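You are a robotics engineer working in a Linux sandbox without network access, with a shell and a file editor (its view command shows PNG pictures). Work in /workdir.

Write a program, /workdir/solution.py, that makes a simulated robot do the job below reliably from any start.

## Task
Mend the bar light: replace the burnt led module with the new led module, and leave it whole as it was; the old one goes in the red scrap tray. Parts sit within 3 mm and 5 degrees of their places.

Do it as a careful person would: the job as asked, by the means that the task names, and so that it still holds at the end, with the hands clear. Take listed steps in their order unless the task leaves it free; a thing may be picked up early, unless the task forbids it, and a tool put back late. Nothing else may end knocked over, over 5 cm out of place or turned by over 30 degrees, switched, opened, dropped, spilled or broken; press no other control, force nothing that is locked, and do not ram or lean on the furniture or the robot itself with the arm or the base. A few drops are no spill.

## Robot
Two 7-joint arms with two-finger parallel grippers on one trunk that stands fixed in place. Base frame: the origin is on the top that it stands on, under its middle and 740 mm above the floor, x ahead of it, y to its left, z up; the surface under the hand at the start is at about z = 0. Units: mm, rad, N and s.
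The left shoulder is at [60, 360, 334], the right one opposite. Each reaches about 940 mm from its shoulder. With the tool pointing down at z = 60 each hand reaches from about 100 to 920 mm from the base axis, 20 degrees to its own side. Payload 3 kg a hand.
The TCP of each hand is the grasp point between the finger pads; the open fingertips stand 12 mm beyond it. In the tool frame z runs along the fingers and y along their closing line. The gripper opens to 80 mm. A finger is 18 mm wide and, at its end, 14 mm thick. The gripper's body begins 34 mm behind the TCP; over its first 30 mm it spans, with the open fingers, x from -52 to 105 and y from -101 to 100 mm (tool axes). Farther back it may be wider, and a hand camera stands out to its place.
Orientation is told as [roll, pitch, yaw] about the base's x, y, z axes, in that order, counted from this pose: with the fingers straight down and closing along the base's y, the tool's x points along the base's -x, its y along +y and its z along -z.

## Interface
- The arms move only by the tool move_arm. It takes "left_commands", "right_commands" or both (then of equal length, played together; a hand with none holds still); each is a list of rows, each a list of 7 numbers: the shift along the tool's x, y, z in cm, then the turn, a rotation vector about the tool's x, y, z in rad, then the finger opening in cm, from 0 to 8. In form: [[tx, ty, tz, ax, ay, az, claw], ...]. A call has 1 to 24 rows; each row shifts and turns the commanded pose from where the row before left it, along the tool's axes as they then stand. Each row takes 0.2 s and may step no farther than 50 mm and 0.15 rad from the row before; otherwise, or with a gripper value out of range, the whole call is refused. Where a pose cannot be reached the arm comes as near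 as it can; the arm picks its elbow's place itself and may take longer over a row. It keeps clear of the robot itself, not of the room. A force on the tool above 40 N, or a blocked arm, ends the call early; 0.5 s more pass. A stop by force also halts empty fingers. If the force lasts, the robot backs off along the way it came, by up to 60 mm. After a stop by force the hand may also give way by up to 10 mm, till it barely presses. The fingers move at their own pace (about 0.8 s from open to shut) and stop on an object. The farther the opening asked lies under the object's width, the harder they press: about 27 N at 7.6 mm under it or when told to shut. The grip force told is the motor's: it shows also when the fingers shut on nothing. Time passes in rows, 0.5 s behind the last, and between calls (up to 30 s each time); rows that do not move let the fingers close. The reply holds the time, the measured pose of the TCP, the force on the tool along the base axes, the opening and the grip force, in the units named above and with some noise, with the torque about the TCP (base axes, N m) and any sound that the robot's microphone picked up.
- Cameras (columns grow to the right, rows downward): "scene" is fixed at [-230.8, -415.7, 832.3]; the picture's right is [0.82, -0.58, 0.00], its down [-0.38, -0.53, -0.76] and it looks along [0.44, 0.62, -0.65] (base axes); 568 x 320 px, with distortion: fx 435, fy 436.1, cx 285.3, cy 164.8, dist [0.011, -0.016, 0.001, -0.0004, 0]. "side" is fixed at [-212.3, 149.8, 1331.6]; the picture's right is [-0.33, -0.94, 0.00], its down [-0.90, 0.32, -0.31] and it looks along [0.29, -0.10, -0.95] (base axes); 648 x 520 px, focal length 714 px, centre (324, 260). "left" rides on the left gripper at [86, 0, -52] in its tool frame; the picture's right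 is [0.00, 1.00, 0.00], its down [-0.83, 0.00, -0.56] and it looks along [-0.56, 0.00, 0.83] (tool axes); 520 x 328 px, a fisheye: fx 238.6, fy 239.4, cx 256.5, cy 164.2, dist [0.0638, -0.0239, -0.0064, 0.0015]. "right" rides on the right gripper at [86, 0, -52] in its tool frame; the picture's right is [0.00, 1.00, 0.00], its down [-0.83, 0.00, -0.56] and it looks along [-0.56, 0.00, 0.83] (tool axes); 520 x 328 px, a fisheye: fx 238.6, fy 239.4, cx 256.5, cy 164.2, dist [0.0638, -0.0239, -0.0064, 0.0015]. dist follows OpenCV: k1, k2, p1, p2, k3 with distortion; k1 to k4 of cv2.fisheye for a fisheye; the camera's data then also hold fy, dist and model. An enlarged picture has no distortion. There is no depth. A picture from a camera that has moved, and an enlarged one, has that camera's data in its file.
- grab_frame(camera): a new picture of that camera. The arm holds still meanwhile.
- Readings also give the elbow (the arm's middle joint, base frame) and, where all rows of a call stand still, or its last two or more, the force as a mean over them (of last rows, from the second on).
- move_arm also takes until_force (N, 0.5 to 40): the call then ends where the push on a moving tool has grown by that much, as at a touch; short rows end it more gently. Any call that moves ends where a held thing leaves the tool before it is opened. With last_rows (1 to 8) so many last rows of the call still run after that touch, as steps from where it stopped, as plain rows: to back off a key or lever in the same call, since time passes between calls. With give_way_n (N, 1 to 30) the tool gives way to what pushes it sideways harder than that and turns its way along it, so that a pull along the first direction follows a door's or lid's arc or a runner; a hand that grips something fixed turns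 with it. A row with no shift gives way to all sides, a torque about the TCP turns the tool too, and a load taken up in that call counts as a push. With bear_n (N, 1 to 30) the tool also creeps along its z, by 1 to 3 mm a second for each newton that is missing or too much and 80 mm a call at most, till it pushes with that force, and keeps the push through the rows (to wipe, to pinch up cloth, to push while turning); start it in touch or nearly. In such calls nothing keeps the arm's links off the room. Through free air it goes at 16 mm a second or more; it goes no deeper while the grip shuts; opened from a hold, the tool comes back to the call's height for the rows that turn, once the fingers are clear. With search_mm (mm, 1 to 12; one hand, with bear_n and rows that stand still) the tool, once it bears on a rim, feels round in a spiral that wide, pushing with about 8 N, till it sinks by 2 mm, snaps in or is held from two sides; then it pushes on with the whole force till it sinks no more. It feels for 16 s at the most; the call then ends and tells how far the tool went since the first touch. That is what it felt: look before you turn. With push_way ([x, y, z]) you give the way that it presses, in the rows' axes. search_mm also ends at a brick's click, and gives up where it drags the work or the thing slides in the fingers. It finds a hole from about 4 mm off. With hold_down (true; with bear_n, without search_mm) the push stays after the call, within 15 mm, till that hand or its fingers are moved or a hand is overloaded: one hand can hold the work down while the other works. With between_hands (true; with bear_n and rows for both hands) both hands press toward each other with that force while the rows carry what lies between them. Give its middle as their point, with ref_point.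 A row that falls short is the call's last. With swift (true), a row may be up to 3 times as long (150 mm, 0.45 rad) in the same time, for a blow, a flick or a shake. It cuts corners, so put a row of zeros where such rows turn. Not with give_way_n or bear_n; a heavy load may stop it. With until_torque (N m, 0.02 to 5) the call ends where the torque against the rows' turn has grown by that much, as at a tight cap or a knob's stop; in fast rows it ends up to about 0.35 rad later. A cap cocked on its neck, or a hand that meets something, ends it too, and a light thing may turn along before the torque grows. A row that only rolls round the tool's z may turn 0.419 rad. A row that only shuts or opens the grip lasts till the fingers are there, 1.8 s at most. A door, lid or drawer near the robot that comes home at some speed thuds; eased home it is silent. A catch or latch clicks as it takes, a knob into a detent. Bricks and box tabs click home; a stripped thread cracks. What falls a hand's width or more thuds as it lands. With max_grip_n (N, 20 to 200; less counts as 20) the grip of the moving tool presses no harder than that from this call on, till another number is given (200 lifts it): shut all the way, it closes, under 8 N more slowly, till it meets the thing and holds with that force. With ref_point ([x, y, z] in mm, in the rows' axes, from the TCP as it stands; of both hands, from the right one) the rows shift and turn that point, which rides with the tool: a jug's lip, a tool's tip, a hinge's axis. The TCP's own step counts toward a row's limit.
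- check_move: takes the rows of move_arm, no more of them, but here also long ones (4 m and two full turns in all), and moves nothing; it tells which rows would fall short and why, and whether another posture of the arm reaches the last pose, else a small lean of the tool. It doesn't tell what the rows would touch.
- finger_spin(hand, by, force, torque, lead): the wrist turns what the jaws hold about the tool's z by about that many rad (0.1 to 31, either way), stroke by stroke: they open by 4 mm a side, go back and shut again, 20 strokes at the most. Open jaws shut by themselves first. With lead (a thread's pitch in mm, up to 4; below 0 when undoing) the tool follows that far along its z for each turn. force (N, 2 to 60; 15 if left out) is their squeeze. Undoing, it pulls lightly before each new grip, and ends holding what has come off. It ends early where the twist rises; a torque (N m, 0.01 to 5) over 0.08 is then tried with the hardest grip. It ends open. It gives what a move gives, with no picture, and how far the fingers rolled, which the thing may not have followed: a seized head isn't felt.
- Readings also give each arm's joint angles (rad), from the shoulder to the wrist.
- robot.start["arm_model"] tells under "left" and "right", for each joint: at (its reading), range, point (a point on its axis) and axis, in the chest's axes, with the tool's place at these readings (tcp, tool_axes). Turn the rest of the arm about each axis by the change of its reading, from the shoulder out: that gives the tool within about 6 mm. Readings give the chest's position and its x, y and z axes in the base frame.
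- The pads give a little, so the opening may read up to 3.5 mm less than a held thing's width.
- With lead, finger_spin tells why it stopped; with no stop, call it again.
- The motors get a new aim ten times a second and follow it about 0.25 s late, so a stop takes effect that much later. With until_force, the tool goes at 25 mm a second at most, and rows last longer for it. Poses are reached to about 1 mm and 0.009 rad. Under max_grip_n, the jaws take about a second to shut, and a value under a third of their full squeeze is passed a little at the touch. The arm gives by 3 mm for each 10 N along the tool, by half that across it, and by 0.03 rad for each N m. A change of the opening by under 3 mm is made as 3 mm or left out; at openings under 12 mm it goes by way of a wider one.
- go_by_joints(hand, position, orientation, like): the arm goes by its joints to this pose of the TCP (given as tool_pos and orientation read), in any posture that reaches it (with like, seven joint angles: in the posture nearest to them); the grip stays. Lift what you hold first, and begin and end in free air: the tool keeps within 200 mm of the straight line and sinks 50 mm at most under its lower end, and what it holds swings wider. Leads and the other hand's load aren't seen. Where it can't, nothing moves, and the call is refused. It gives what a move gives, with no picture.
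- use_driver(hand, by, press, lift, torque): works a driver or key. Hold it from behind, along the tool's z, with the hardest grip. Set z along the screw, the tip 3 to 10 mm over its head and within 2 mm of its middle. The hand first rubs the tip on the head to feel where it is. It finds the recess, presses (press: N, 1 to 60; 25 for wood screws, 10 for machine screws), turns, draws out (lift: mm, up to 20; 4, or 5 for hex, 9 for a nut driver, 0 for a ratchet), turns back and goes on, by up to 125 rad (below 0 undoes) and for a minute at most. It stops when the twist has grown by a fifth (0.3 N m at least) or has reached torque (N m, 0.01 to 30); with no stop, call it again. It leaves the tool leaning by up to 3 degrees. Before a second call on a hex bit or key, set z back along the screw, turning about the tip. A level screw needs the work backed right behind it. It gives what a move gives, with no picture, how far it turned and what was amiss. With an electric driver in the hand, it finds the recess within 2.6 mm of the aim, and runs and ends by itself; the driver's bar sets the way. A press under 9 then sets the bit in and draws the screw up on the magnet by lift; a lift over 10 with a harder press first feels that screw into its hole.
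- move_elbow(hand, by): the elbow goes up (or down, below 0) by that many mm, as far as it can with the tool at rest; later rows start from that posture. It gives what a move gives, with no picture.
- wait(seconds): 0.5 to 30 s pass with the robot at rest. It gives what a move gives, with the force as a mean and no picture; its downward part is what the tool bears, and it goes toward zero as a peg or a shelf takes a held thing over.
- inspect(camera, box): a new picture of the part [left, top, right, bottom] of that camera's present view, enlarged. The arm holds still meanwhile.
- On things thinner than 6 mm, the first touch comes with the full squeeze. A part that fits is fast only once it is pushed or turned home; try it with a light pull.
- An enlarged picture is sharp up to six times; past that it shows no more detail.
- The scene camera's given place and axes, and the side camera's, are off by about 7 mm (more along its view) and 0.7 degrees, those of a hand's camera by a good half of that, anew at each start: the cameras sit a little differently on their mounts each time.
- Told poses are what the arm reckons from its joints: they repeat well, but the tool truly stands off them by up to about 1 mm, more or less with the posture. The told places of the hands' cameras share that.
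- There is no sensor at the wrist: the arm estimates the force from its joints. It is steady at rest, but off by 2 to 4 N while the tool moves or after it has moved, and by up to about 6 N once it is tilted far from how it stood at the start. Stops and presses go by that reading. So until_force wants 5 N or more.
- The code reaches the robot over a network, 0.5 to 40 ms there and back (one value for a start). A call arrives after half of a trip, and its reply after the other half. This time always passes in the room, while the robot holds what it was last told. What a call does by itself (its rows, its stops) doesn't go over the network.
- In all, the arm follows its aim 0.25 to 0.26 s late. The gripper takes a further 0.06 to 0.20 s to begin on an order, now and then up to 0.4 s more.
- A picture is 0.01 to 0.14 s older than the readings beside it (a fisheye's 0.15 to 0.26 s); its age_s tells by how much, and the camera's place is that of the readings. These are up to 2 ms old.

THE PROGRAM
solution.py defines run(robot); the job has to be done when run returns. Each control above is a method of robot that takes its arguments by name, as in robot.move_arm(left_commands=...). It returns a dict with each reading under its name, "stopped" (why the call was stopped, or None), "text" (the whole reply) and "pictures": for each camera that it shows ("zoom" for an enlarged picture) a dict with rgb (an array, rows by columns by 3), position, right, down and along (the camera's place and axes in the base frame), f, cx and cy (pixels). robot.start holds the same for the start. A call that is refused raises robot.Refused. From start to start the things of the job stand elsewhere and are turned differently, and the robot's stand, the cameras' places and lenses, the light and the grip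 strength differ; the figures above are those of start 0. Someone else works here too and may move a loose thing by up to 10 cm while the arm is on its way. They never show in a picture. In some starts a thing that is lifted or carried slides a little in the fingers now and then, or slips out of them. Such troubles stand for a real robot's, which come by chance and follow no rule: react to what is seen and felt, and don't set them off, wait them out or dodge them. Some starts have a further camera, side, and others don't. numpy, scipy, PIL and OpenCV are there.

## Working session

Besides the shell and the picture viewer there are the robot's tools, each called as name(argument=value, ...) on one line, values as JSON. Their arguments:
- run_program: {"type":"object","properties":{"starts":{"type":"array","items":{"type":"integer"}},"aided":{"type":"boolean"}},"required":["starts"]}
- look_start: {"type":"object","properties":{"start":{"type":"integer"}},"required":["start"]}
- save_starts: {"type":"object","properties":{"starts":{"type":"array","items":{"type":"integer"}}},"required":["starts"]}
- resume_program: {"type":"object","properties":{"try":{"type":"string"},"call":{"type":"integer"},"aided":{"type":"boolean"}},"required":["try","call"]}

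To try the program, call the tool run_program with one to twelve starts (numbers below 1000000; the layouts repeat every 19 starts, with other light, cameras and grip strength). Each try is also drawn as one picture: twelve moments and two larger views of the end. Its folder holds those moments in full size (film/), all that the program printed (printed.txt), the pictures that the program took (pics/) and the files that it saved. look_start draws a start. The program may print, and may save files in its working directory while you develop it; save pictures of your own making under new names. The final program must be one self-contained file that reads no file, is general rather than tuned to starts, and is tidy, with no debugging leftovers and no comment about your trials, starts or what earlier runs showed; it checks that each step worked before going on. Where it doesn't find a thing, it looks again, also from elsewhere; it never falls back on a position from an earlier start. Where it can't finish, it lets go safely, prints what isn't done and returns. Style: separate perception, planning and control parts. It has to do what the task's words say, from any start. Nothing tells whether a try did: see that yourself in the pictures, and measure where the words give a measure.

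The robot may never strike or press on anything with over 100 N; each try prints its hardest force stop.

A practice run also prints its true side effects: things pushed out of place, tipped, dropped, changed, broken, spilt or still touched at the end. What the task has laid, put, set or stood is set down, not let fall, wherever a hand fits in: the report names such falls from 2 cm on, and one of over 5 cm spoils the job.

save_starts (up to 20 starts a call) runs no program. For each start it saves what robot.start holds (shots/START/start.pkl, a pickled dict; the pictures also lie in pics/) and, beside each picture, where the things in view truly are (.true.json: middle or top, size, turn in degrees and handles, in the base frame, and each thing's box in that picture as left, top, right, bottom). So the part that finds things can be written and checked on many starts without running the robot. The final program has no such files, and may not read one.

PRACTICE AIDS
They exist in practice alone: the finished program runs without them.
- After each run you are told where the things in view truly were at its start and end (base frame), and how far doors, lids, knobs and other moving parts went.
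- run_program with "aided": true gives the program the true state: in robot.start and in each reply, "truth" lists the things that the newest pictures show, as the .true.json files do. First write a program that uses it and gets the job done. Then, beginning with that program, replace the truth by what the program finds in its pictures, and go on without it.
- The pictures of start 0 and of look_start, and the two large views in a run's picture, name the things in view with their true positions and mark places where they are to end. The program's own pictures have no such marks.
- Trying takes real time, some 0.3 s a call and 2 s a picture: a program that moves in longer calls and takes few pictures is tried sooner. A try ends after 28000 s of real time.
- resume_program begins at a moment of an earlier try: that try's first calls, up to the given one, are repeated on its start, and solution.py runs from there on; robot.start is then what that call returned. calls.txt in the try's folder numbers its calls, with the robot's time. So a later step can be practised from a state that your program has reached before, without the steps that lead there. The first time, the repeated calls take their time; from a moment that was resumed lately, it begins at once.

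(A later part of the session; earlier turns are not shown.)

```bash
cd /workdir && cat src/a_model.py
```

```text
"""Mend the bar light: swap its burnt LED module for the new one.

The end clips and the cover (glare frame with the diffuser in it) are set
aside, the burnt module goes into the scrap tray, the new one onto the free
pins, and the light is closed again.  Units: mm, rad, N.
"""
import heapq
import math
import re
from collections import Counter
from contextlib import suppress
from dataclasses import dataclass
from itertools import chain, islice

import cv2
import numpy as np
from scipy.optimize import least_squares
from scipy.spatial.transform import Rotation


class Trouble(Exception):
    """A step did not work; the caller may try it again."""


class Unreachable(Trouble):
    """The arm has no clear way to where it should go."""


class Slipped(Trouble):
    """The held part has left the fingers."""


class Bumped(Trouble):
    """The arm was stopped by something on its way."""


# ======================================================================
# Geometry and the parts' dimensions
# ======================================================================

FINGERS_DOWN = np.diag([-1.0, 1.0, -1.0, 1.0])


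def wrap(angle, period=2 * math.pi):
    return (angle + period / 2) % period - period / 2


def frame_at(x=0.0, y=0.0, z=0.0, yaw=0.0, pitch=0.0, roll=0.0):
    pose = np.eye(4)
    pose[:3, :3] = Rotation.from_euler("xyz", [roll, pitch, yaw]).as_matrix()
    pose[:3, 3] = x, y, z
    return pose


def inverse(pose):
    return np.linalg.inv(pose)


def apply(pose, points):
    return np.asarray(points, float) @ pose[:3, :3].T + pose[:3, 3]


def yaw_of(pose):
    return math.atan2(-pose[0, 1], pose[1, 1])


def tool_frame(stance):
    """A stance is the tool's (x, y, z, yaw, pitch)."""
    return frame_at(*stance) @ FINGERS_DOWN


def stance_of(tool):
    upright = tool @ FINGERS_DOWN
    yaw = yaw_of(upright)
    pitch = math.atan2(-upright[2, 0], upright[2, 2])
    return np.array([*tool[:3, 3], yaw, pitch])


def raised(stance, by):
    return stance + np.array([0.0, 0.0, by, 0.0, 0.0])


def drift(pose, other):
    """How far two poses are apart, counting a turn as the way of a point 60 mm out."""
    return np.linalg.norm(pose[:3, 3] - other[:3, 3]) + 60 * abs(wrap(yaw_of(pose) - yaw_of(other)))


@dataclass(frozen=True)
class Shape:
    """A box whose frame lies in the middle of its underside, x along its length."""
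    name: str
    length: float
    width: float
    height: float
    grip_height: float = 0.0


HOUSING = Shape("housing", 238, 44, 52, 45.0)
CLIP = Shape("end clip", 32, 44, 15, 14.0)
COVER = Shape("cover", 186, 44, 28, 15.0)
FRAME = Shape("glare frame", 186, 44, 18, 15.0)
DIFFUSER = Shape("diffuser", 186, 38, 16, 19.5)
MODULE = Shape("led module", 56, 26, 10, 14.0)
TRAY = Shape("scrap tray", 140, 100, 30)
LEAFLET = Shape("leaflet", 420, 193, 265)

BED_TOP = 16.0          # the housing's floor, which carries modules and frame
BLOCK_TOP = 44.0        # its two end blocks, which carry the clips
BLOCK_INNER = 95.0
BLOCK_LENGTH = 24.0
PEG_X = 107.0
CLIP_X = 103.0
SLOT_PITCH = 60.0
DIFFUSER_RISE = 12.0    # the diffuser's underside over the frame's
REST_TOP = 12.0         # the block on which the new module waits
TRAY_FLOOR = 4.0
TRAY_TAPER = 2.0
LEAFLET_LEAN = 0.505    # the sheet's run per unit of height


@dataclass(eq=False)
class Thing:
    """What is known of one thing on the bench."""
    shape: Shape
    pose: np.ndarray = None
    seat: np.ndarray = None     # its place in the housing's frame
    seated: bool = False
    latched: bool = False       # a clip that has snapped onto its peg
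    carried: bool = False
    lost: bool = False          # the pose only tells where it was last
    label: str = ""


def clip_seat(end):
    """A clip's own x points outward, since its hole is off its middle."""
    return frame_at(end * CLIP_X, 0, BLOCK_TOP, 0 if end > 0 else math.pi)


def module_seat(slot):
    return frame_at(slot * SLOT_PITCH, 0, BED_TOP)


class Bench:
    """The things of the job."""

    def __init__(self):
        self.housing = Thing(HOUSING, label="bar light")
        self.clips = [Thing(CLIP, seat=clip_seat(end), seated=True, latched=True, label="end clip")
                      for end in (1, -1)]
        self.cover = Thing(COVER, seat=frame_at(z=BED_TOP), seated=True, label="cover")
        self.burnt = Thing(MODULE, seated=True, label="burnt module")
        self.spare = Thing(MODULE, label="new module")
        self.rest = Thing(Shape("module rest", 52, 20, REST_TOP))
        self.tray = Thing(TRAY, label="scrap tray")
        self.leaflet = Thing(LEAFLET, label="leaflet")

    @property
    def parts(self):
        return [*self.clips, self.cover, self.burnt, self.spare]

    @property
    def loose(self):
        """The things that may be moved each by itself."""
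        return [self.housing, self.tray] + [part for part in self.parts if not part.seated and not part.carried]

    def move(self, thing, pose):
        """Seated parts go with the housing, and the rest is under the new module if that lies so high."""
        thing.pose, thing.lost = pose, False
        for part in self.parts if thing is self.housing else ():
            if part.seated and part.seat is not None:
                part.pose = pose @ part.seat
        if thing is self.spare and pose[2, 3] == REST_TOP:
            self.rest.pose = pose @ frame_at(z=-REST_TOP)

    def over_tray(self, pose):
        if self.tray.pose is None:
            return False
        x, y, _ = apply(inverse(self.tray.pose), pose[:3, 3])
        return abs(x) < TRAY.length / 2 - 10 and abs(y) < TRAY.width / 2 - 10

    def in_tray(self, part):
        return not part.seated and not part.carried and self.over_tray(part.pose) and part.pose[2, 3] < TRAY_FLOOR + 8

    def on_light(self, part):
        """Whether the part is in its seat or lies anyhow on the housing."""
        if part.seated:
            return True
        x, y, z = apply(inverse(self.housing.pose), part.pose[:3, 3])
        return abs(x) < HOUSING.length / 2 + 10 and abs(y) < HOUSING.width / 2 + 10 and z > 6

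    def fixed(self, part):
        return part.seated and (part.latched or part.shape is not CLIP)
```

```bash
cd /workdir && sed -n 1,420p src/b_vision.py
```

```text
# ======================================================================
# Perception
# ======================================================================
# Each thing is sketched as a few prisms of one colour.  It is found by
# matching their footprints in a plan view, then measured by fitting their
# outlines to the edges in the pictures.

CELL = 3.0
MAP_X, MAP_Y = np.arange(-60, 570, CELL), np.arange(-600, 601, CELL)
EDGE_SPACING = 3.0
LENS_ANGLES = np.linspace(0, 1.3, 131)
LENS_RADIUS = 1.12          # the fisheye's picture is black beyond it
MAT_HUE = np.array([-0.30, -0.19])      # log red and log blue over green, against white
ROUNDING = 0.25             # by how much softened edges draw an outline in
PAD_THICKNESS = 9.5
PAD_TIP = 9.4
LED_RADIUS = 3.35
LED_PLACES = [(x, y) for x in (-11.0, 0.0, 11.0) for y in (-6.0, 6.0)]

# How far off an edge is looked for, in one round after the other.
REACHES = (6, 3, 1.5)
WIDE_REACHES = (12, 6, 3, 1.5)

# How far each of x, y, z, yaw, pitch and roll may be off what is believed.
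ON_LEVEL = np.array([10, 10, 0, 0.1, 0, 0])
ANY_HEIGHT = np.array([10, 10, 8, 0.1, 0, 0])
IN_FINGERS = np.array([3, 0.5, 3, 0.005, 0.03, 0.005])
MOUNT_PLAY = np.array([3.5, 3.5, 7, 0.007, 0.007, 0.007])


def ramp(values, low, high):
    return np.clip((values - low) / (high - low), 0, 1)


@dataclass
class Patch:
    """A prism of one colour: the corners of its top, counter-clockwise, and how far it reaches down."""
    colour: str
    corners: np.ndarray
    depth: float = 0.0
    weight: float = 1.0
    runs_on: bool = False       # beyond its last side, so that no edge is to be seen there

    def moved(self, pose, weight=1.0):
        return Patch(self.colour, apply(pose, self.corners), self.depth, weight)

    def outline(self, eye):
        """Points on the edge that the eye sees against the background, and the edge's direction at each."""
        points, directions = [], []
        sides = np.roll(self.corners, -1, axis=0) - self.corners
        for start, side in zip(self.corners, sides[:-1] if self.runs_on else sides):
            length = np.linalg.norm(side)
            count = max(1, round(length / EDGE_SPACING))
            facing = (eye - start)[:2] @ (side[1], -side[0]) > 0
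            points.append(start - (0, 0, self.depth * facing) + np.outer((np.arange(count) + 0.5) / count, side))
            directions.append(np.tile(side / length, (count, 1)))
        return np.vstack(points), np.vstack(directions)


def box_patch(colour, length, width, top, depth=0.0, x=0.0):
    corners = np.array([(-1, -1), (1, -1), (1, 1), (-1, 1)]) * (length / 2 - ROUNDING, width / 2 - ROUNDING) + (x, 0)
    return Patch(colour, np.c_[corners, [top - ROUNDING] * 4], max(0.0, depth - 2 * ROUNDING))


def led_patches():
    angles = np.arange(8) * math.pi / 4
    ring = np.c_[np.cos(angles), np.sin(angles)] * LED_RADIUS / math.cos(math.pi / 8)
    return [Patch("yellow", np.c_[ring + place, [MODULE.height] * 8]) for place in LED_PLACES]


def pad_patches(opening):
    """The corner of each finger's black pad that faces the camera, in the tool's frame."""
    outer = opening / 2 + PAD_THICKNESS
    corner = np.array([(9, outer, -5), (9, outer, PAD_TIP), (9, outer - 9, PAD_TIP)])
    return [Patch("black", (corner * (1, side, 1))[::side], weight=3.0, runs_on=True) for side in (1, -1)]


def solid(pose, length, width, height, swell=-1.0):
    """A box that blocks the view: (the pose that takes the base frame to its own, lowest corner, highest corner)."""
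    half = np.array([length / 2, width / 2, 0.0])
    return inverse(pose), -half - swell, half + (0, 0, height) + swell


def hand_solids(tool, opening):
    into, gap = inverse(tool), opening / 2
    solids = [(into, np.array([-60, -110, -80]), np.array([28, 110, -31]))]
    for side in (1, -1):
        for low, high in (((-11, gap - 1, -8), (11, gap + 16, 12)), ((-11, gap + 6, -40), (11, gap + 32, -4))):
            corners = np.array([low, high]) * (1, side, 1)
            solids.append((into, corners.min(axis=0), corners.max(axis=0)))
    return solids


def hidden_by(solids, eye, points):
    """Tells for each point whether one of the solids is in the eye's way."""
    hidden = np.zeros(len(points), bool)
    for into, low, high in solids:
        origin = apply(into, eye)
        with np.errstate(divide="ignore", invalid="ignore"):
            rate = 1 / (apply(into, points) - origin)
            a, b = (low - origin) * rate, (high - origin) * rate
        hidden |= np.maximum(np.minimum(a, b).max(axis=1), 0) < np.minimum(np.maximum(a, b).min(axis=1), 1)
    return hidden


class Camera:
    """A hand camera: how it sits off its told place, and its colour cast."""

    def __init__(self):
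        self.mount = np.eye(4)
        self.cast = np.zeros(2)
        self.calibrated = False

    @property
    def slack(self):
        """By how many pixels a right outline may miss its edge."""
        return 1.5 if self.calibrated else 4.0


class View:
    """One picture of a hand camera, split into the colours of the job."""

    def __init__(self, picture, camera, tool, opening):
        self.camera, self.tool, self.opening = camera, tool, opening
        self.told = np.eye(4)
        self.told[:3] = np.column_stack([picture[key] for key in ("right", "down", "along", "position")])
        self.focal = np.array([picture["f"], picture.get("fy", picture["f"])])
        self.centre = np.array([picture["cx"], picture["cy"]])
        self.spread = LENS_ANGLES * np.polyval([*picture["dist"][::-1], 1.0], LENS_ANGLES ** 2)
        self.rgb = cv2.GaussianBlur(np.asarray(picture["rgb"], np.float32), (0, 0), 0.7)
        self.colours = self._split()
        self.hand = hand_solids(tool, opening)
        self.load = []

    def _split(self):
        logs = np.log(self.rgb + 6)
        hue = logs[..., ::2] - logs[..., 1:2]
        on_mat = (abs(hue - self.camera.cast - MAT_HUE) < 0.16).all(axis=-1)
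        if on_mat.mean() > 0.05:
            self.camera.cast = np.median(hue[on_mat], axis=0) - MAT_HUE
        red, blue = np.moveaxis((hue - self.camera.cast).astype(np.float32), -1, 0)
        light = self.rgb[..., 1] / np.median(self.rgb[..., 1])
        strength, tint = np.hypot(red, blue), np.degrees(np.arctan2(-blue, red))

        def tinted(first, last, least):
            return ramp(-abs(2 * tint - first - last), first - last - 8, first - last + 8) * ramp(strength, least, least + 0.2)

        off_mat = 1 - ramp(-red, 0.09, 0.19) * ramp(-blue, -0.02, 0.06) * ramp(light, 0.2, 0.3)
        return {"solid": off_mat, "grey": off_mat * ramp(-strength, -0.5, -0.38),
                "black": ramp(-light, -0.62, -0.47),
                "white": ramp(-strength, -0.22, -0.12) * ramp(light, 0.45, 0.65),
                "red": tinted(-20, 17, 0.22), "orange": tinted(17, 64, 0.22), "yellow": tinted(62, 110, 0.12)}

    @property
    def pose(self):
        return self.told @ self.camera.mount

    def project(self, points):
        local = apply(inverse(self.pose), points)
        radius = np.maximum(np.hypot(local[:, 0], local[:, 1]), 1e-9)
        spread = np.interp(np.arctan2(radius, local[:, 2]), LENS_ANGLES, self.spread)
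        return self.centre + self.focal * local[:, :2] * (spread / radius)[:, None]

    def rays(self, pixels):
        """The lines of sight through these pixels, in the camera's frame."""
        flat = (pixels - self.centre) / self.focal
        spread = np.maximum(np.hypot(*flat.T), 1e-9)
        angle = np.interp(spread, self.spread, LENS_ANGLES)
        return np.c_[flat * (np.sin(angle) / spread)[:, None], np.cos(angle)]

    def shows(self, points, solids):
        """Where the points are in the picture, and which of them are in plain view."""
        pixels = self.project(points)
        shown = ((np.hypot(*((pixels - self.centre) / self.focal).T) < LENS_RADIUS)
                 & (pixels > 3).all(axis=1) & (pixels < np.array(self.rgb.shape[1::-1]) - 4).all(axis=1))
        shown[shown] = ~hidden_by(solids, self.pose[:3, 3], points[shown])
        return pixels, shown

    @staticmethod
    def sample(image, pixels):
        return cv2.remap(image, pixels.astype(np.float32), None, cv2.INTER_LINEAR, borderMode=cv2.BORDER_REPLICATE)

    def plan(self, colour, z, solids):
        """A map of the plane at that height: 1 where it shows the colour, -1 where not, nan where it is unseen."""
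        grid = np.stack(np.broadcast_arrays(MAP_X[:, None], MAP_Y, z), axis=-1)
        pixels, shown = self.shows(grid.reshape(-1, 3), self.hand + self.load + solids)
        share = self.sample(self.colours[colour], pixels.reshape(*grid.shape[:2], 2))
        return np.where(shown.reshape(share.shape), 2 * share - 1, np.nan)

    def edges_near(self, colour, pixels, normals, reach):
        """How far along each normal the colour ends (nan: not within reach), and whether it shows inside."""
        limit = math.ceil(reach.max()) + 2
        steps = np.arange(-limit, limit + 0.1, 0.5)
        line = pixels[:, None] + normals[:, None] * steps[:, None]
        rgb, share = self.sample(self.rgb, line), self.sample(self.colours[colour], line)
        slope = np.linalg.norm(rgb[:, 5:-3] - rgb[:, 3:-5], axis=-1)
        steps = steps[4:-4]
        ending = np.maximum(0, share[:, :-8] - share[:, 8:] - 0.4)
        score = slope * ending * (1 - 0.5 * (steps / reach[:, None]) ** 2) * (abs(steps) <= reach[:, None])
        peak = slope * (abs(steps - steps[score.argmax(axis=1), None]) <= 1.5)
        peak = np.maximum(0, peak - 0.6 * peak.max(axis=1, keepdims=True))
        offsets = (peak * steps).sum(axis=1) / np.maximum(peak.sum(axis=1), 1e-9)
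        inside = share[:, 2 * limit - int(2 * self.camera.slack) - 2:2 * limit - 1].max(axis=1) > 0.4
        return np.where(score.max(axis=1) > 0.5, offsets, np.nan), inside


@dataclass
class Matches:
    """Outline points of one colour in one view, and the edges that were found for them."""
    view: View
    colour: str
    points: np.ndarray
    directions: np.ndarray
    weights: np.ndarray
    rays: np.ndarray        # to the edges; nan where none was found
    inside: np.ndarray      # whether the colour shows within the outline

    def misses(self, pose, mount):
        """By how many pixels each edge lies off the line through its point."""
        local = inverse(self.view.told @ mount) @ pose
        normals = np.cross(apply(local, self.points), self.directions @ local[:3, :3].T)
        return self.view.focal[0] * (normals * self.rays).sum(axis=1) / np.linalg.norm(normals, axis=1)


def match_outline(view, patches, pose, solids, reach):
    """Looks for the patches' outlines up to reach mm off where the pose puts them."""
    eye = view.pose[:3, 3]
    for colour in sorted({patch.colour for patch in patches}):
        own = [patch for patch in patches if patch.colour == colour]
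        outlines = [patch.outline(apply(inverse(pose), eye)) for patch in own]
        points, directions = (np.vstack(column) for column in zip(*outlines))
        weights = np.concatenate([[patch.weight] * len(outline[0]) for patch, outline in zip(own, outlines)])
        pixels, shown = view.shows(apply(pose, points), solids)
        if shown.any():
            points, pixels = points[shown], pixels[shown]
            along = view.project(apply(pose, points + 0.5 * directions[shown])) - pixels
            normals = along[:, ::-1] * (-1, 1) / np.maximum(np.hypot(*along.T), 1e-9)[:, None]
            span = np.clip(reach * view.focal[0] / np.linalg.norm(apply(pose, points) - eye, axis=1),
                           view.camera.slack + 1, 30)
            offsets, inside = view.edges_near(colour, pixels, normals, span)
            yield Matches(view, colour, points, directions[shown], weights[shown],
                          view.rays(pixels + normals * offsets[:, None]), inside)


@dataclass
class Fit:
    pose: np.ndarray
    doubt: np.ndarray       # what is left of the play in x, y, z, yaw, pitch and roll
    hits: int               # outline points that lie on an edge
    support: float          # their share among the points in view
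    wrong: float            # the share of points that lack their colour, for the worst colour

    @property
    def sound(self):
        return self.hits >= 12 and self.support > 0.4 and self.wrong < 0.25

    @property
    def sure(self):
        return self.sound and self.support > 0.55 and self.doubt[:2].max() < 1.5


def fit_outline(views, patches, guess, play, solids_at, reaches=REACHES, camera=None):
    """Moves the sketch from the guess onto the edges in the views; given a camera, finds its mount too."""
    play = np.concatenate([play, MOUNT_PLAY * (camera is not None)])
    free = play > 0

    def unpack(values):
        step = np.zeros(12)
        step[free] = values * play[free]
        return guess @ frame_at(*step[:6]), frame_at(*step[6:])

    def misses(values):
        pose, mount = unpack(values)
        return ([m.misses(pose, mount if camera else m.view.camera.mount) for m in matches]
                + [m.misses(m.view.tool, mount) for m in pads])

    def errors(values):
        return np.concatenate([values] + [np.nan_to_num(miss) * m.weights for m, miss in zip(matches + pads, misses(values))])

    values = np.zeros(free.sum())
    for reach in (*reaches, reaches[-1]):
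        pose = unpack(values)[0]
        matches = [m for view in views for m in match_outline(view, patches, pose, solids_at(view, pose), reach)]
        pads = [m for view in views if camera and reach <= 3
                for m in match_outline(view, pad_patches(view.opening), view.tool, [], reach)]
        solution = least_squares(errors, values, loss="cauchy", f_scale=max(1.0, reach / 1.5), xtol=1e-3, ftol=1e-4)
        values = solution.x
        if camera:
            camera.mount = unpack(values)[1]
    doubt = np.zeros(12)
    doubt[free] = play[free] * np.sqrt(np.diag(np.linalg.inv(solution.jac.T @ solution.jac + 1e-3 * np.eye(len(values)))))
    hits = sum(int((abs(miss) < m.view.camera.slack).sum()) for m, miss in zip(matches, misses(values)))
    return Fit(unpack(values)[0], doubt[:6], hits, hits / max(1, sum(len(m.points) for m in matches)),
               max(((~m.inside).sum() / (len(m.inside) + 12) for m in matches), default=1.0))


def footprint_kernel(outlines, yaw):
    """Weighs the inside of the outlines against a band round them."""
    half = int(max(np.hypot(*outline.T).max() for outline in outlines) / CELL) + 5
    inside = np.zeros((2 * half + 1, 2 * half + 1), np.uint8)
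    for outline in outlines:
        corners = outline @ frame_at(yaw=yaw)[:2, :2].T / CELL
        corners -= 0.5 * np.sign(corners - corners.mean(axis=0))
        cv2.fillConvexPoly(inside, np.round((corners[:, ::-1] + half) * 16).astype(np.int32), 1, shift=4)
    band = cv2.dilate(inside, np.ones((7, 7), np.uint8)) - inside
    return (inside / inside.sum() - band / band.sum()).astype(np.float32)


def search_plan(views, patches, z, solids):
    """The poses at that height at which the patches' footprints match best."""
    layers = {}
    for patch in patches:
        layers.setdefault((patch.colour, patch.corners[:, 2].min(), patch.depth), []).append(patch.corners[:, :2])
    plans = {}
    for colour, top, depth in layers:
        seen = [view.plan(colour, level, solids) for view in views for level in {z + top, z + top - depth}]
        plans[colour, top, depth] = np.nan_to_num(np.fmin.reduce(seen)).astype(np.float32)
    radius = max(np.hypot(*patch.corners[:, :2].T).max() for patch in patches)
    best, best_yaw = np.full((len(MAP_X), len(MAP_Y)), -np.inf), 0.0
    for yaw in np.linspace(0, 2 * math.pi, 2 * max(18, int(radius / 2.5)), endpoint=False):
        if yaw < math.pi or not patches_repeat(patches):
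            score = sum(cv2.filter2D(plans[key], -1, footprint_kernel(outlines, yaw),
                                     borderType=cv2.BORDER_CONSTANT) for key, outlines in layers.items())
            best, best_yaw = np.maximum(best, score), np.where(score > best, yaw, best_yaw)
    for _ in range(8):
        i, j = np.unravel_index(best.argmax(), best.shape)
        if best[i, j] > 0.3 * len(layers):
            yield frame_at(MAP_X[i], MAP_Y[j], z, best_yaw[i, j])
        best[max(0, i - 6):i + 7, max(0, j - 6):j + 7] = -np.inf


def patches_repeat(patches):
    """Whether the sketch looks the same after half a turn."""
    return np.abs(np.vstack([patch.corners for patch in patches]).mean(axis=0)[:2]).max() < 0.1


class Mat:
    """Where the bare mat has been seen."""

    def __init__(self, bench):
        self.bench = bench
        self.bare = np.zeros((len(MAP_X), len(MAP_Y)), bool)

    def add(self, view):
        self.bare |= view.plan("solid", 0.0, []) < -0.5

    @staticmethod
    def _distance(blocked, xy):
        distances = CELL * cv2.distanceTransform(np.pad(~blocked, 1).astype(np.uint8), cv2.DIST_L2, 5)
        cells = np.round((xy - (MAP_X[0], MAP_Y[0])) / CELL).astype(int) + 1
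        return distances[np.clip(cells[..., 0], 0, len(MAP_X) + 1), np.clip(cells[..., 1], 0, len(MAP_Y) + 1)]

    def _room(self, blocked, slabs):
        """The distance from the slabs, each taken as a row of discs, to the blocked cells."""
        across = slabs[..., 4] > slabs[..., 3]
        heading, radius = slabs[..., 2] + across * math.pi / 2, slabs[..., 3:5].min(axis=-1)
        run = (slabs[..., 3:5].max(axis=-1) - 0.6 * radius)[..., None] * np.stack([np.cos(heading), np.sin(heading)], axis=-1)
        return self._distance(blocked, np.array([slabs[..., :2] + run * share for share in np.linspace(-1, 1, 7)])).min(axis=0) - radius

    def room_at(self, xy):
        return self._distance(~self.bare, xy)

    def room_under(self, slabs):
        return self._room(~self.bare, slabs)

    def room_from_strangers(self, slabs):
        """The distance to larger things on the mat that are no part of the job, and so of unknown height."""
        blocked = ~self.bare & (MAP_X[:, None] > 150)
        grid = np.stack(np.broadcast_arrays(MAP_X[:, None], MAP_Y, 0.0), axis=-1)
        for thing in (self.bench.housing, self.bench.tray, self.bench.leaflet, self.bench.rest, *self.bench.parts):
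            if thing.pose is not None:
                x, y, _ = np.moveaxis(apply(inverse(thing.pose), grid), -1, 0)
                blocked &= (abs(x) > thing.shape.length / 2 + 25) | (abs(y) > thing.shape.width / 2 + 25)
        return self._room(cv2.morphologyEx(blocked.astype(np.uint8), cv2.MORPH_OPEN, np.ones((9, 9), np.uint8)) > 0, slabs)


class Eyes:
    """Keeps the bench up to date from the hand cameras' pictures."""

    def __init__(self, robot, bench, mat):
        self.robot, self.bench, self.mat = robot, bench, mat
        self.cameras = {"left": Camera(), "right": Camera()}

    def look(self, arm):
        picture = self.robot.grab_frame(camera=arm.name)["pictures"][arm.name]
        view = View(picture, self.cameras[arm.name], arm.tool, arm.opening)
        if arm.held is not None:
            view.load = self.solids_of(arm.held, arm.tool @ arm.in_hand, 3.0)
        self.mat.add(view)
        return view

    # ---- what things look like

    def kept_slots(self):
        """The seats of the modules that stay in the light, once it is known which those are."""
        seat = self.bench.burnt.seat
        return [] if seat is None else [module_seat(slot) for slot in (-1, 0, 1) if slot * SLOT_PITCH != seat[0, 3]]

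    def sketch(self, thing):
        shape = thing.shape
        if shape is HOUSING:
            return self.light_sketch()
        if shape is COVER:
            return [box_patch("white", DIFFUSER.length, DIFFUSER.width, COVER.height, COVER.height - FRAME.height)]
        if shape is LEAFLET:
            return [box_patch("solid", shape.length, shape.width, 0.0)]
        if shape is TRAY:
            return [box_patch("red", shape.length, shape.width, shape.height),
                    box_patch("solid", shape.length - 2 * TRAY_TAPER, shape.width - 2 * TRAY_TAPER, 0.0)]
        if thing is self.bench.spare:
            body = box_patch("white", shape.length, shape.width, shape.height, shape.height)
            return led_patches() + [body] * (not thing.seated)
        return [box_patch("orange" if shape is CLIP else "grey", shape.length, shape.width, shape.height, shape.height)]

    def light_sketch(self):
        """The housing's shiny sides mirror the mat, so only its upper faces count."""
        bench, patches = self.bench, []
        for clip in bench.clips:
```

```bash
cd /workdir && sed -n 420,580p src/b_vision.py
```

```text
        for clip in bench.clips:
            if clip.seated:
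                patches += [patch.moved(clip.seat) for patch in self.sketch(clip)]
            else:
                patches.append(box_patch("solid", BLOCK_LENGTH, HOUSING.width, BLOCK_TOP, x=math.copysign(PEG_X, clip.seat[0, 3])))
        if bench.cover.seated:
            return patches + [patch.moved(bench.cover.seat, weight=0.4) for patch in self.sketch(bench.cover)]
        seats = self.kept_slots() + ([bench.spare.seat] if bench.spare.seated else [])
        return (patches + [box_patch("solid", 2 * BLOCK_INNER, HOUSING.width, BED_TOP)]
                + [patch.moved(seat) for seat in seats for patch in led_patches()])

    def solids_of(self, thing, pose, swell=-1.0):
        shape = thing.shape
        if shape is LEAFLET:
            tilt = math.atan2(1, LEAFLET_LEAN)
            sheet = LEAFLET.height / math.sin(tilt)
            face = pose @ frame_at(y=-shape.width / 2, roll=tilt) @ frame_at(y=sheet / 2, z=-8)
            return [solid(face, shape.length + 10, sheet, 6, swell)]
        if shape is HOUSING:
            modules = self.kept_slots() or [module_seat(slot) for slot in (-1, 0, 1)]
            boxes = ([(0, 0, shape.length, shape.width, BED_TOP)]
                     + [(end * PEG_X, 0, BLOCK_LENGTH, shape.width, BLOCK_TOP) for end in (1, -1)]
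                     + [(seat[0, 3], 0, MODULE.length, MODULE.width, BED_TOP + MODULE.height) for seat in modules])
        elif shape is COVER:
            boxes = [(0, 0, FRAME.length, FRAME.width, FRAME.height), (0, 0, DIFFUSER.length, DIFFUSER.width, COVER.height)]
        elif shape is TRAY:
            length, width = shape.length - 2 * TRAY_TAPER, shape.width - 2 * TRAY_TAPER
            boxes = [(0, 0, length, width, TRAY_FLOOR)] + [
                wall for side in (1, -1) for wall in ((side * (length / 2 - 2), 0, 4, width, shape.height),
                                                      (0, side * (width / 2 - 2), length, 4, shape.height))]
        else:
            boxes = [(0, 0, shape.length, shape.width, shape.height)]
        return [solid(pose @ frame_at(x, y), *size, swell) for x, y, *size in boxes]

    def solids(self, thing, pose):
        """All that may block the view if the thing were at that pose (None: leaving it out)."""
        bench, solids = self.bench, []
        for other in (bench.leaflet, bench.housing, bench.tray, *bench.parts):
            if other is thing:
                place = pose
            elif thing is bench.housing and other.seated:
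                place = None if pose is None or other.seat is None else pose @ other.seat
            else:
                place = None if other.carried or other.lost else other.pose
            if place is not None:
                solids += self.solids_of(other, place)
        return solids

    # ---- measuring

    def fit(self, thing, views, guess, play, **options):
        def solids_at(view, pose):
            return self.solids(thing, pose) + view.hand + ([] if thing.carried else view.load)
        return fit_outline(views, self.sketch(thing), guess, play, solids_at, **options)

    def levels(self, thing):
        """The heights at which the thing may lie."""
        if thing not in self.bench.parts:
            return [0.0]
        return [REST_TOP] * (thing is self.bench.spare) + [0.0] + ([] if thing.seat is None else [thing.seat[2, 3]])

    def settle(self, thing, views, guess, **options):
        """Fits the thing; a loose part that is seen from close by is put on the level that it lies on."""
        if thing in self.bench.parts:
            fit = self.fit(thing, views, guess, ANY_HEIGHT, **options)
            if fit.sound and fit.doubt[2] < 0.8:
                guess = fit.pose.copy()
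                levels = [TRAY_FLOOR] if self.bench.over_tray(guess) else self.levels(thing)
                level = min(levels, key=lambda z: abs(z - guess[2, 3]))
                if abs(level - guess[2, 3]) < 4:
                    guess[2, 3] = level
        return self.fit(thing, views, guess, ON_LEVEL, **options)

    def turned(self, thing, pose):
        """Of two poses that look alike, that nearer to the thing's last one; the leaflet faces the robot."""
        usual = thing.pose if thing.pose is not None else frame_at(yaw=-math.pi / 2)
        alike = patches_repeat(self.sketch(thing))
        return pose @ frame_at(yaw=math.pi) if alike and pose[:2, 0] @ usual[:2, 0] < 0 else pose

    def is_twin(self, thing, pose):
        """Whether another thing that looks the same is known to be there."""
        bench = self.bench
        twins = [part.pose for part in bench.parts if part is not thing and part.shape is thing.shape
                 and part.pose is not None and not part.carried and not part.lost]
        if thing.shape is MODULE:
            twins += [bench.housing.pose @ seat for seat in self.kept_slots()]
        return any(np.hypot(*(twin[:2, 3] - pose[:2, 3])) < 20 for twin in twins)

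    def find(self, thing, views):
        """The best fit anywhere in the views, or None."""
        patches, solids, fits = self.sketch(thing), self.solids(thing, None), []
        for z in self.levels(thing):
            guesses = (guess for guess in search_plan(views, patches, z, solids) if not self.is_twin(thing, guess))
            for guess in islice(guesses, 3):
                fit = self.settle(thing, views, self.turned(thing, guess), reaches=WIDE_REACHES)
                if fit.sure and not self.is_twin(thing, fit.pose):
                    fits.append(fit)
            if any(fit.support > 0.8 for fit in fits):
                break
        return max(fits, key=lambda fit: fit.hits * fit.support, default=None)

    def locate(self, thing, views):
        """Measures the thing where it is believed to be, else searches the views; gives the fit or None."""
        fits = [] if thing.pose is None else [self.settle(thing, views, thing.pose)]
        if thing.lost or not any(fit.sure for fit in fits):
            fits.append(self.find(thing, views))
        best = max((fit for fit in fits if fit and (fit.sure if thing.lost else fit.sound)),
                   key=lambda fit: fit.hits * fit.support, default=None)
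        if best:
            self.bench.move(thing, best.pose)
        return best

    def locate_among(self, thing, views):
        """Finds the thing in any one of the views, then measures it in the one that shows it best."""
        if not any(self.locate(thing, [view]) for view in views):
            return False
        fits = [self.settle(thing, [view], thing.pose, reaches=WIDE_REACHES) for view in views]
        for fit in sorted((fit for fit in fits if fit.sure), key=lambda fit: fit.doubt[:2].max())[:1]:
            self.bench.move(thing, fit.pose)
        return True

    def calibrate(self, arm, views):
        """Finds how the camera sits on the hand, from views of the light from several sides."""
        housing, camera = self.bench.housing, self.cameras[arm.name]
        camera.calibrated = True
        fit = self.fit(housing, views, housing.pose, ON_LEVEL, reaches=(16, 10, 6, 3, 1.5), camera=camera)
        if len(views) >= 3 and fit.sure and fit.support >= 0.8:
            self.bench.move(housing, fit.pose)
        else:
            camera.mount, camera.calibrated = np.eye(4), False
        return camera.calibrated

    def measure_hold(self, arm, view):
        """Measures how the part sits in the fingers; tells whether that is now well known."""
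        by_ends = abs(arm.in_hand[1, 0]) > 0.7
        play = IN_FINGERS[[1, 0, 2, 3, 5, 4]] if by_ends else IN_FINGERS
        fit = max((self.fit(arm.held, [view], view.tool @ arm.in_hand, play, reaches=reaches)
                   for reaches in (REACHES, WIDE_REACHES)), key=lambda fit: fit.hits * fit.support)
        if fit.sound and fit.support > 0.55:
            arm.in_hand = inverse(view.tool) @ fit.pose
        return fit.sure

    def in_seat(self, part, views):
        fit = self.fit(part, views, part.pose, ANY_HEIGHT)
        off = np.abs(apply(inverse(part.pose), fit.pose[:3, 3]))
        return fit.sound and (off < 2.5 + fit.doubt[:3]).all()

    def burnt_slot(self, view):
        """The slot of the one module whose LEDs are not all yellow, if all three are in view."""
        housing, lit = self.bench.housing, {}
        for slot in (-1, 0, 1):
            points = apply(housing.pose @ module_seat(slot), [patch.corners.mean(axis=0) for patch in led_patches()])
            pixels, shown = view.shows(points, self.solids(housing, housing.pose) + view.hand)
            if shown.sum() < 5:
                return None
            lit[slot] = (view.sample(view.colours["yellow"], pixels[None, shown]) > 0.5).mean()
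        scorched = [slot for slot, share in lit.items() if share < 0.8]
        return scorched[0] if len(scorched) == 1 else None
```

```bash
cd /workdir && sed -n 1,330p src/c_plan.py
```

```text
# ======================================================================
# Planning
# ======================================================================
# A slab is (x, y, yaw, half length, half width, z): z is the top of an
# obstacle, and the underside of something that the arm moves.

FINGER_ROOM = 8.0       # the play on each side of a part as the fingers come and go
TRAVEL_GAP = 8.0
WORK_GAP = 4.0
HOVER = 25.0
EMPTY_TRAVEL = 80.0     # empty fingers travel above everything that lies on the mat
LONGEST_DRAG = 38.0
SEARCH_EFFORT = 4000
STANCE_SCALE = np.array([1, 1, 1, 110, 110])
REFUSAL_SCALE = np.array([1, 1, 0.7, 60, 200])
REFUSAL_RADIUS = 14.0   # round a stance that the robot has said it can't take
ROUTE_TRIES = 7

SHOULDER_HEIGHT = 333.0
WRIST_HEIGHT = 207.0    # over the TCP
WRIST_OFFSET = 88.0
FOLDED_ARM = 215.0      # shoulder to wrist with the elbow bent all the way
STRETCHED_ARM = 715.0
BASE_RADIUS = 80.0
SHOULDER_RADIUS = 135.0
BASE_ROOM = 100.0       # between the hand's body and the axis of the other arm's base
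SHOULDER_ROOM = 192.0   # between the wrist and the other arm's shoulder
HAND_BODY = np.array([(0, 0, 0, 25, 101, 55), (-34, 0, 0, 86, 20, 55)], float)
POLE = (-25.0, 0.0, 0.0, 75.0, 48.0, 1000.0)
POLE_CORE = np.array([-40.0, 0.0, 0.0, 68.0, 30.0, 1000.0])

ASIDE, SEAT, SCRAP = "aside", "seat", "scrap"


@dataclass
class Goal:
    """Where a part is to go; if aside, then maybe for a taker (arm, grasp) to carry it on."""
    kind: str
    taker: tuple = None


def slab(pose, x, y, half_length, half_width, z):
    centre = apply(pose, [x, y, 0.0])
    return centre[0], centre[1], yaw_of(pose), half_length, half_width, pose[2, 3] + z


def outline(thing):
    return slab(thing.pose, 0, 0, thing.shape.length / 2, thing.shape.width / 2, thing.shape.height)


def side_gaps(a, b):
    """How far apart two slabs are in plan view (below 0: they overlap); broadcasts."""
    dx, dy = b[..., 0] - a[..., 0], b[..., 1] - a[..., 1]
    cos, sin = abs(np.cos(a[..., 2] - b[..., 2])), abs(np.sin(a[..., 2] - b[..., 2]))
    gap = -np.inf
    for own, other in ((a, b), (b, a)):
        c, s = np.cos(own[..., 2]), np.sin(own[..., 2])
        along = abs(dx * c + dy * s) - own[..., 3] - other[..., 3] * cos - other[..., 4] * sin
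        across = abs(dy * c - dx * s) - own[..., 4] - other[..., 3] * sin - other[..., 4] * cos
        gap = np.maximum(gap, np.maximum(along, across))
    return gap


def point_gaps(slabs, point):
    """How far a point is from each slab in plan view."""
    dx, dy = point[0] - slabs[..., 0], point[1] - slabs[..., 1]
    cos, sin = np.cos(slabs[..., 2]), np.sin(slabs[..., 2])
    return np.hypot(np.maximum(0, abs(dx * cos + dy * sin) - slabs[..., 3]),
                    np.maximum(0, abs(dy * cos - dx * sin) - slabs[..., 4]))


def body_slabs():
    """The hand's body, its front box, the camera and the wrist in the upright frame."""
    return np.array([(0, 0, 0, 26, 101, 34), (40, 0, 0, 13, 22, 40), (-91, 0, 0, 8, 15, 45),
                     (-91, 0, 0, 20, 15, 54), (0, 0, 0, 33, 101, 50), (0, 0, 0, 90, 90, 105)], float)


def finger_slabs(opening):
    return np.array([row for side in (1, -1) for row in (
        (0, side * (opening / 2 + 7), 0, 9, 7, -12), (0, side * (opening / 2 + 13), 0, 11, 13, 8))], float)


def hand_slabs(opening):
    return np.vstack([body_slabs(), finger_slabs(opening)])


def part_slab(shape, in_hand):
    """The held part as a slab that stays level when the tool leans as it did at the grip."""
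    pose = FINGERS_DOWN @ in_hand
    level = frame_at(pitch=stance_of(inverse(in_hand))[4]) @ pose
    return np.array([slab(level, 0, 0, shape.length / 2, shape.width / 2, 0)])


def placed(slabs, stances, leaning=True):
    """Slabs that ride with the tool at each stance, in the base frame: stances x slabs x 6."""
    q = np.atleast_2d(stances)[:, None, :]
    cos, sin = np.cos(q[..., 3]), np.sin(q[..., 3])
    lean = q[..., 4] * leaning
    x = slabs[:, 0] * np.cos(lean) + slabs[:, 5] * np.sin(lean)
    z = slabs[:, 5] * np.cos(lean) - slabs[:, 0] * np.sin(lean) - slabs[:, 3] * abs(np.sin(lean))
    return np.stack(np.broadcast_arrays(
        q[..., 0] + cos * x - sin * slabs[:, 1], q[..., 1] + sin * x + cos * slabs[:, 1],
        q[..., 3] + slabs[:, 2], slabs[:, 3], slabs[:, 4], q[..., 2] + z), axis=-1)


@dataclass(frozen=True)
class Grasp:
    """Where the tool holds a part: turn 0 or pi is across it, else by its ends."""
    shape: Shape
    shift: float
    turn: float
    lean: float = 0.0
    awkwardness: float = 0.0

    @property
    def span(self):
        return self.shape.width if abs(math.sin(self.turn)) < 0.5 else self.shape.length

    @property
    def opening(self):
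        return min(80.0, self.span + 2 * FINGER_ROOM)

    @property
    def hover(self):
        return max(HOVER, self.shape.height - self.shape.grip_height + 24)

    @property
    def in_hand(self):
        height = self.shape.grip_height + 7 * abs(self.lean)
        return inverse(frame_at(z=height, yaw=self.turn) @ frame_at(self.shift, pitch=self.lean) @ FINGERS_DOWN)


def grasps_for(shape, by_ends=False):
    """Long parts are taken a little short of their middle, so that the camera sees their near end."""
    shifts = {CLIP: (0,), MODULE: (0, -12, 12, -20)}.get(shape, (-18, -28, -38))
    leans = (0.0, -0.12, -0.2, -0.3) if shape in (CLIP, MODULE) else (0.0,)
    grasps = [Grasp(shape, shift, turn, lean, 100 * rank - 800 * lean)
              for lean in leans for rank, shift in enumerate(shifts) for turn in (0.0, math.pi)]
    if by_ends and shape.length < 60:
        grasps += [Grasp(shape, 0, turn, lean, 50 - 800 * lean) for lean in leans for turn in (math.pi / 2, -math.pi / 2)]
    return grasps


class Planner:
    """Chooses views, grasps, places to set things down, and paths."""

    def __init__(self, bench, mat, arms):
        self.bench, self.mat, self.arms = bench, mat, arms
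        self.refusals = {arm: [] for arm in arms}
        self.failures = Counter()       # of each (arm, grasp)

    def forget_refusals(self):
        for refused in self.refusals.values():
            refused.clear()

    # ---- obstacles

    def obstacles(self, without=()):
        bench, slabs = self.bench, []
        if bench.housing.pose is not None and bench.housing not in without:
            pose = bench.housing.pose
            slabs.append(slab(pose, 0, 0, HOUSING.length / 2, HOUSING.width / 2, BED_TOP + MODULE.height))
            for end in (1, -1):
                slabs.append(slab(pose, end * PEG_X, 0, 12, HOUSING.width / 2, BLOCK_TOP))
                slabs.append(slab(pose, end * PEG_X, 0, 4, 4, HOUSING.height))
        if bench.tray.pose is not None:
            half_length, half_width = TRAY.length / 2, TRAY.width / 2
            for side in (1, -1):
                slabs.append(slab(bench.tray.pose, side * (half_length - 3), 0, 3, half_width, TRAY.height))
                slabs.append(slab(bench.tray.pose, 0, side * (half_width - 3), half_length, 3, TRAY.height))
        for thing in (*bench.parts, bench.rest):
            hidden = thing.seated and bench.housing in without
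            if thing.pose is not None and not hidden and thing not in without and not thing.carried:
                slabs.append(outline(thing))
        return np.array(slabs, float).reshape(-1, 6)

    def leaflet_gaps(self, movers):
        """The leaflet leans back, so at each height its face lies elsewhere."""
        height = np.clip(movers[..., 5], 0, LEAFLET.height)
        if self.bench.leaflet.pose is None:
            return movers[..., 5] - LEAFLET.height
        pose = self.bench.leaflet.pose
        front = height * LEAFLET_LEAN
        middle = front / 2
        section = np.stack(np.broadcast_arrays(
            pose[0, 3] + pose[0, 1] * middle, pose[1, 3] + pose[1, 1] * middle, yaw_of(pose),
            LEAFLET.length / 2 + 10, (LEAFLET.width - front) / 2), axis=-1)
        return np.maximum(side_gaps(movers, section), movers[..., 5] - LEAFLET.height - 10) - 2

    def gaps(self, movers, fixed):
        gaps = self.leaflet_gaps(movers)
        if len(fixed):
            a = movers[:, :, None, :]
            gaps = np.minimum(gaps, np.maximum(side_gaps(a, fixed), a[..., 5] - fixed[:, 5]).min(axis=2))
        return gaps.min(axis=1)

    def hand_room(self, slabs, stances, without=()):
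        """The least gap between these slabs of the hand and the room, for each stance."""
        return self.gaps(placed(slabs, stances), self.obstacles(without))

    def load_room(self, load, stances, without=()):
        """The same for a carried part, of which the robot knows nothing."""
        movers = placed(load, stances, leaning=False)
        feet = [(arm.shoulder[0] - 80, arm.shoulder[1], 0, 80, 100, 1000) for arm in self.arms]
        radius = np.interp(movers[..., 5], (130, 230), (BASE_RADIUS, SHOULDER_RADIUS))
        bases = [(point_gaps(movers, arm.shoulder) - radius).min(axis=1) for arm in self.arms]
        return np.minimum.reduce([self.gaps(movers, np.vstack([self.obstacles(without), POLE, feet])), *bases])

    # ---- reach

    @staticmethod
    def for_arm(arm, stances):
        """The same stances with the yaw wound so that it lies within the wrist's range."""
        stances = np.array(stances, float)
        heading = np.arctan2(stances[..., 1] - arm.shoulder[1], stances[..., 0] - arm.shoulder[0])
        middle = heading - arm.side * math.pi / 4
        stances[..., 3] = middle + wrap(stances[..., 3] - middle)
        return stances

    def other_base(self, arm):
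        return next(other for other in self.arms if other is not arm).shoulder

    def reach_margin(self, arm, stances):
        """A rough measure in mm of how easily the arm takes each stance (below 0: it can't)."""
        q = np.atleast_2d(stances)
        wrist = q[:, :2] + WRIST_HEIGHT * np.sin(q[:, 4:]) * np.stack([np.cos(q[:, 3]), np.sin(q[:, 3])], axis=-1)
        rise = q[:, 2] + WRIST_HEIGHT * np.cos(q[:, 4]) - SHOULDER_HEIGHT
        offset, other = wrist - arm.shoulder, self.other_base(arm)
        length = np.hypot(np.hypot(*offset.T) - WRIST_OFFSET, rise)
        twist = abs(q[:, 3] - np.arctan2(offset[:, 1], offset[:, 0]) + arm.side * math.pi / 4)
        neighbour = np.hypot(np.hypot(*(wrist - other).T), np.minimum(0, rise)) - np.clip(rise, 0, 80)
        body = placed(HAND_BODY, q)
        refusals = [np.linalg.norm((q - refused) * REFUSAL_SCALE, axis=1) - REFUSAL_RADIUS
                    for refused in self.refusals[arm]]
        return np.minimum.reduce([length - FOLDED_ARM, STRETCHED_ARM - length, (2.7 - twist) * 100,
                                  neighbour - SHOULDER_ROOM, point_gaps(body, other).min(axis=1) - BASE_ROOM,
                                  side_gaps(body, POLE_CORE).min(axis=1), *refusals])

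    # ---- paths

    def roadmap(self, arm, start, goal):
        """Stances to travel by: the two ends, stances above and behind them, and a coarse grid."""
        near = [end + [-back * math.cos(end[3]), -back * math.sin(end[3]), rise, 0, 0]
                for end in (start, goal) for back in (0, 60) for rise in (0, 12, 25, 40, 60, 100, 180)]
        yaws = np.append(np.arange(-5, 6) * 0.7, [start[3], goal[3]])
        yaws = yaws[(yaws > min(start[3], goal[3]) - 0.8) & (yaws < max(start[3], goal[3]) + 0.8)]
        grid = np.stack(np.meshgrid(np.arange(150.0, 400, 55), np.arange(-420.0, 421, 70), [70.0, 110, 170, 290],
                                    yaws, [goal[4] if arm.held else 0.0]), axis=-1).reshape(-1, 5)
        return np.vstack([start, goal, near[1:14], near[15:], grid]), 28

    def search_path(self, arm, start, goal, spare_reach):
        """The shortest clear way through the roadmap; empty fingers keep high, a load keeps low."""
        hand = hand_slabs(max(arm.opening, arm.claw))
        load = None if arm.held is None else part_slab(arm.held.shape, arm.in_hand)
        end_reach = self.reach_margin(arm, [start, goal])

        def room(stances):
            from_ends = np.linalg.norm(stances[:, None, :3] - [start[:3], goal[:3]], axis=-1)
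            wanted = np.minimum(spare_reach, (end_reach - 1 + np.maximum(0, from_ends - 60) / 4).min(axis=1))
            gaps = [self.reach_margin(arm, stances) - wanted, self.hand_room(hand, stances) - WORK_GAP]
            if load is not None:
                gaps.append(self.load_room(load, stances) - TRAVEL_GAP)
            return np.minimum.reduce(gaps)

        def passable(a, b):
            if np.allclose(a[[0, 1, 3, 4]], b[[0, 1, 3, 4]]):
                return self.reach_margin(arm, [a, b]).min() >= min(0.0, end_reach.min() - 1)
            return room(np.linspace(a, b, 2 + int(np.linalg.norm((b - a) * STANCE_SCALE) / 10))).min() >= 0

        nodes, near_count = self.roadmap(arm, start, goal)
        usable = (np.arange(len(nodes)) < near_count) | (room(nodes) >= 0)
        nodes = nodes[usable]
        to_goal = np.linalg.norm((nodes - goal) * STANCE_SCALE, axis=1)
        parents, queue = {}, [(0.0, 0.0, 0, 0)]
        for _ in range(SEARCH_EFFORT):
            while queue and queue[0][2] in parents:
                heapq.heappop(queue)
            if not queue:
                break
            _, cost, node, parent = heapq.heappop(queue)
            if not passable(nodes[parent], nodes[node]):
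                continue
            parents[node] = parent
            if node == 1:
                path = []
                while node:
                    path.insert(0, nodes[node])
                    node = parents[node]
                return path
            length = np.linalg.norm((nodes - nodes[node]) * STANCE_SCALE, axis=1)
            sideways = np.hypot(*(nodes - nodes[node])[:, :2].T)
            low, high = np.minimum(nodes[:, 2], nodes[node, 2]), np.maximum(nodes[:, 2], nodes[node, 2])
            total = cost + 10 + length + sideways * (high / 150 if arm.held else 2.0 * (low < EMPTY_TRAVEL))
            for other in np.flatnonzero((length < 170) | (np.arange(len(nodes)) < near_count) | (node < near_count)):
                heapq.heappush(queue, (total[other] + 1.5 * to_goal[other], total[other], other, node))
        return None

    def route(self, arm, goal, then=()):
        """A path to the goal that the robot itself also finds clear, or None."""
        for _ in range(ROUTE_TRIES):
            path = self.search_path(arm, arm.stance, goal, 30.0) or self.search_path(arm, arm.stance, goal, 0.0)
            refused = [] if path is None else arm.refused_stances(path + list(then))
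            if not refused:
                return path
            self.refusals[arm] += refused
            if any(np.linalg.norm((end - stance) * REFUSAL_SCALE) < REFUSAL_RADIUS
                   for end in (goal, *then) for stance in refused):
                return None
        self.refusals[arm].append(goal)
        return None

    # ---- where to look from

    def survey_stances(self, arm):
        spots = [(330, 330, 2.1), (230, 60, 1.6), (300, -150, 1.7), (380, 420, 1.6), (300, 0, 2.6), (200, -60, 0.3)]
        return [self.for_arm(arm, [x, arm.side * y, 300, -arm.side * yaw, 0]) for x, y, yaw in spots]

    def stances_facing(self, arm, point, height):
        """Stances at that height, all round a point, from which the camera has it in plain view."""
        yaws = np.arange(-12, 12) * math.pi / 12
        for slope in (0.6, 0.85, 1.1):
            back = (height + 52 - point[2]) * slope - 86
            stances = self.for_arm(arm, np.stack(np.broadcast_arrays(
                point[0] - back * np.cos(yaws), point[1] - back * np.sin(yaws), height, yaws, 0.0), axis=-1))
            stances = stances[(self.hand_room(hand_slabs(80), stances) > TRAVEL_GAP + 10)
                              & (self.reach_margin(arm, stances) > 10)]
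            if len(stances):
                break
```

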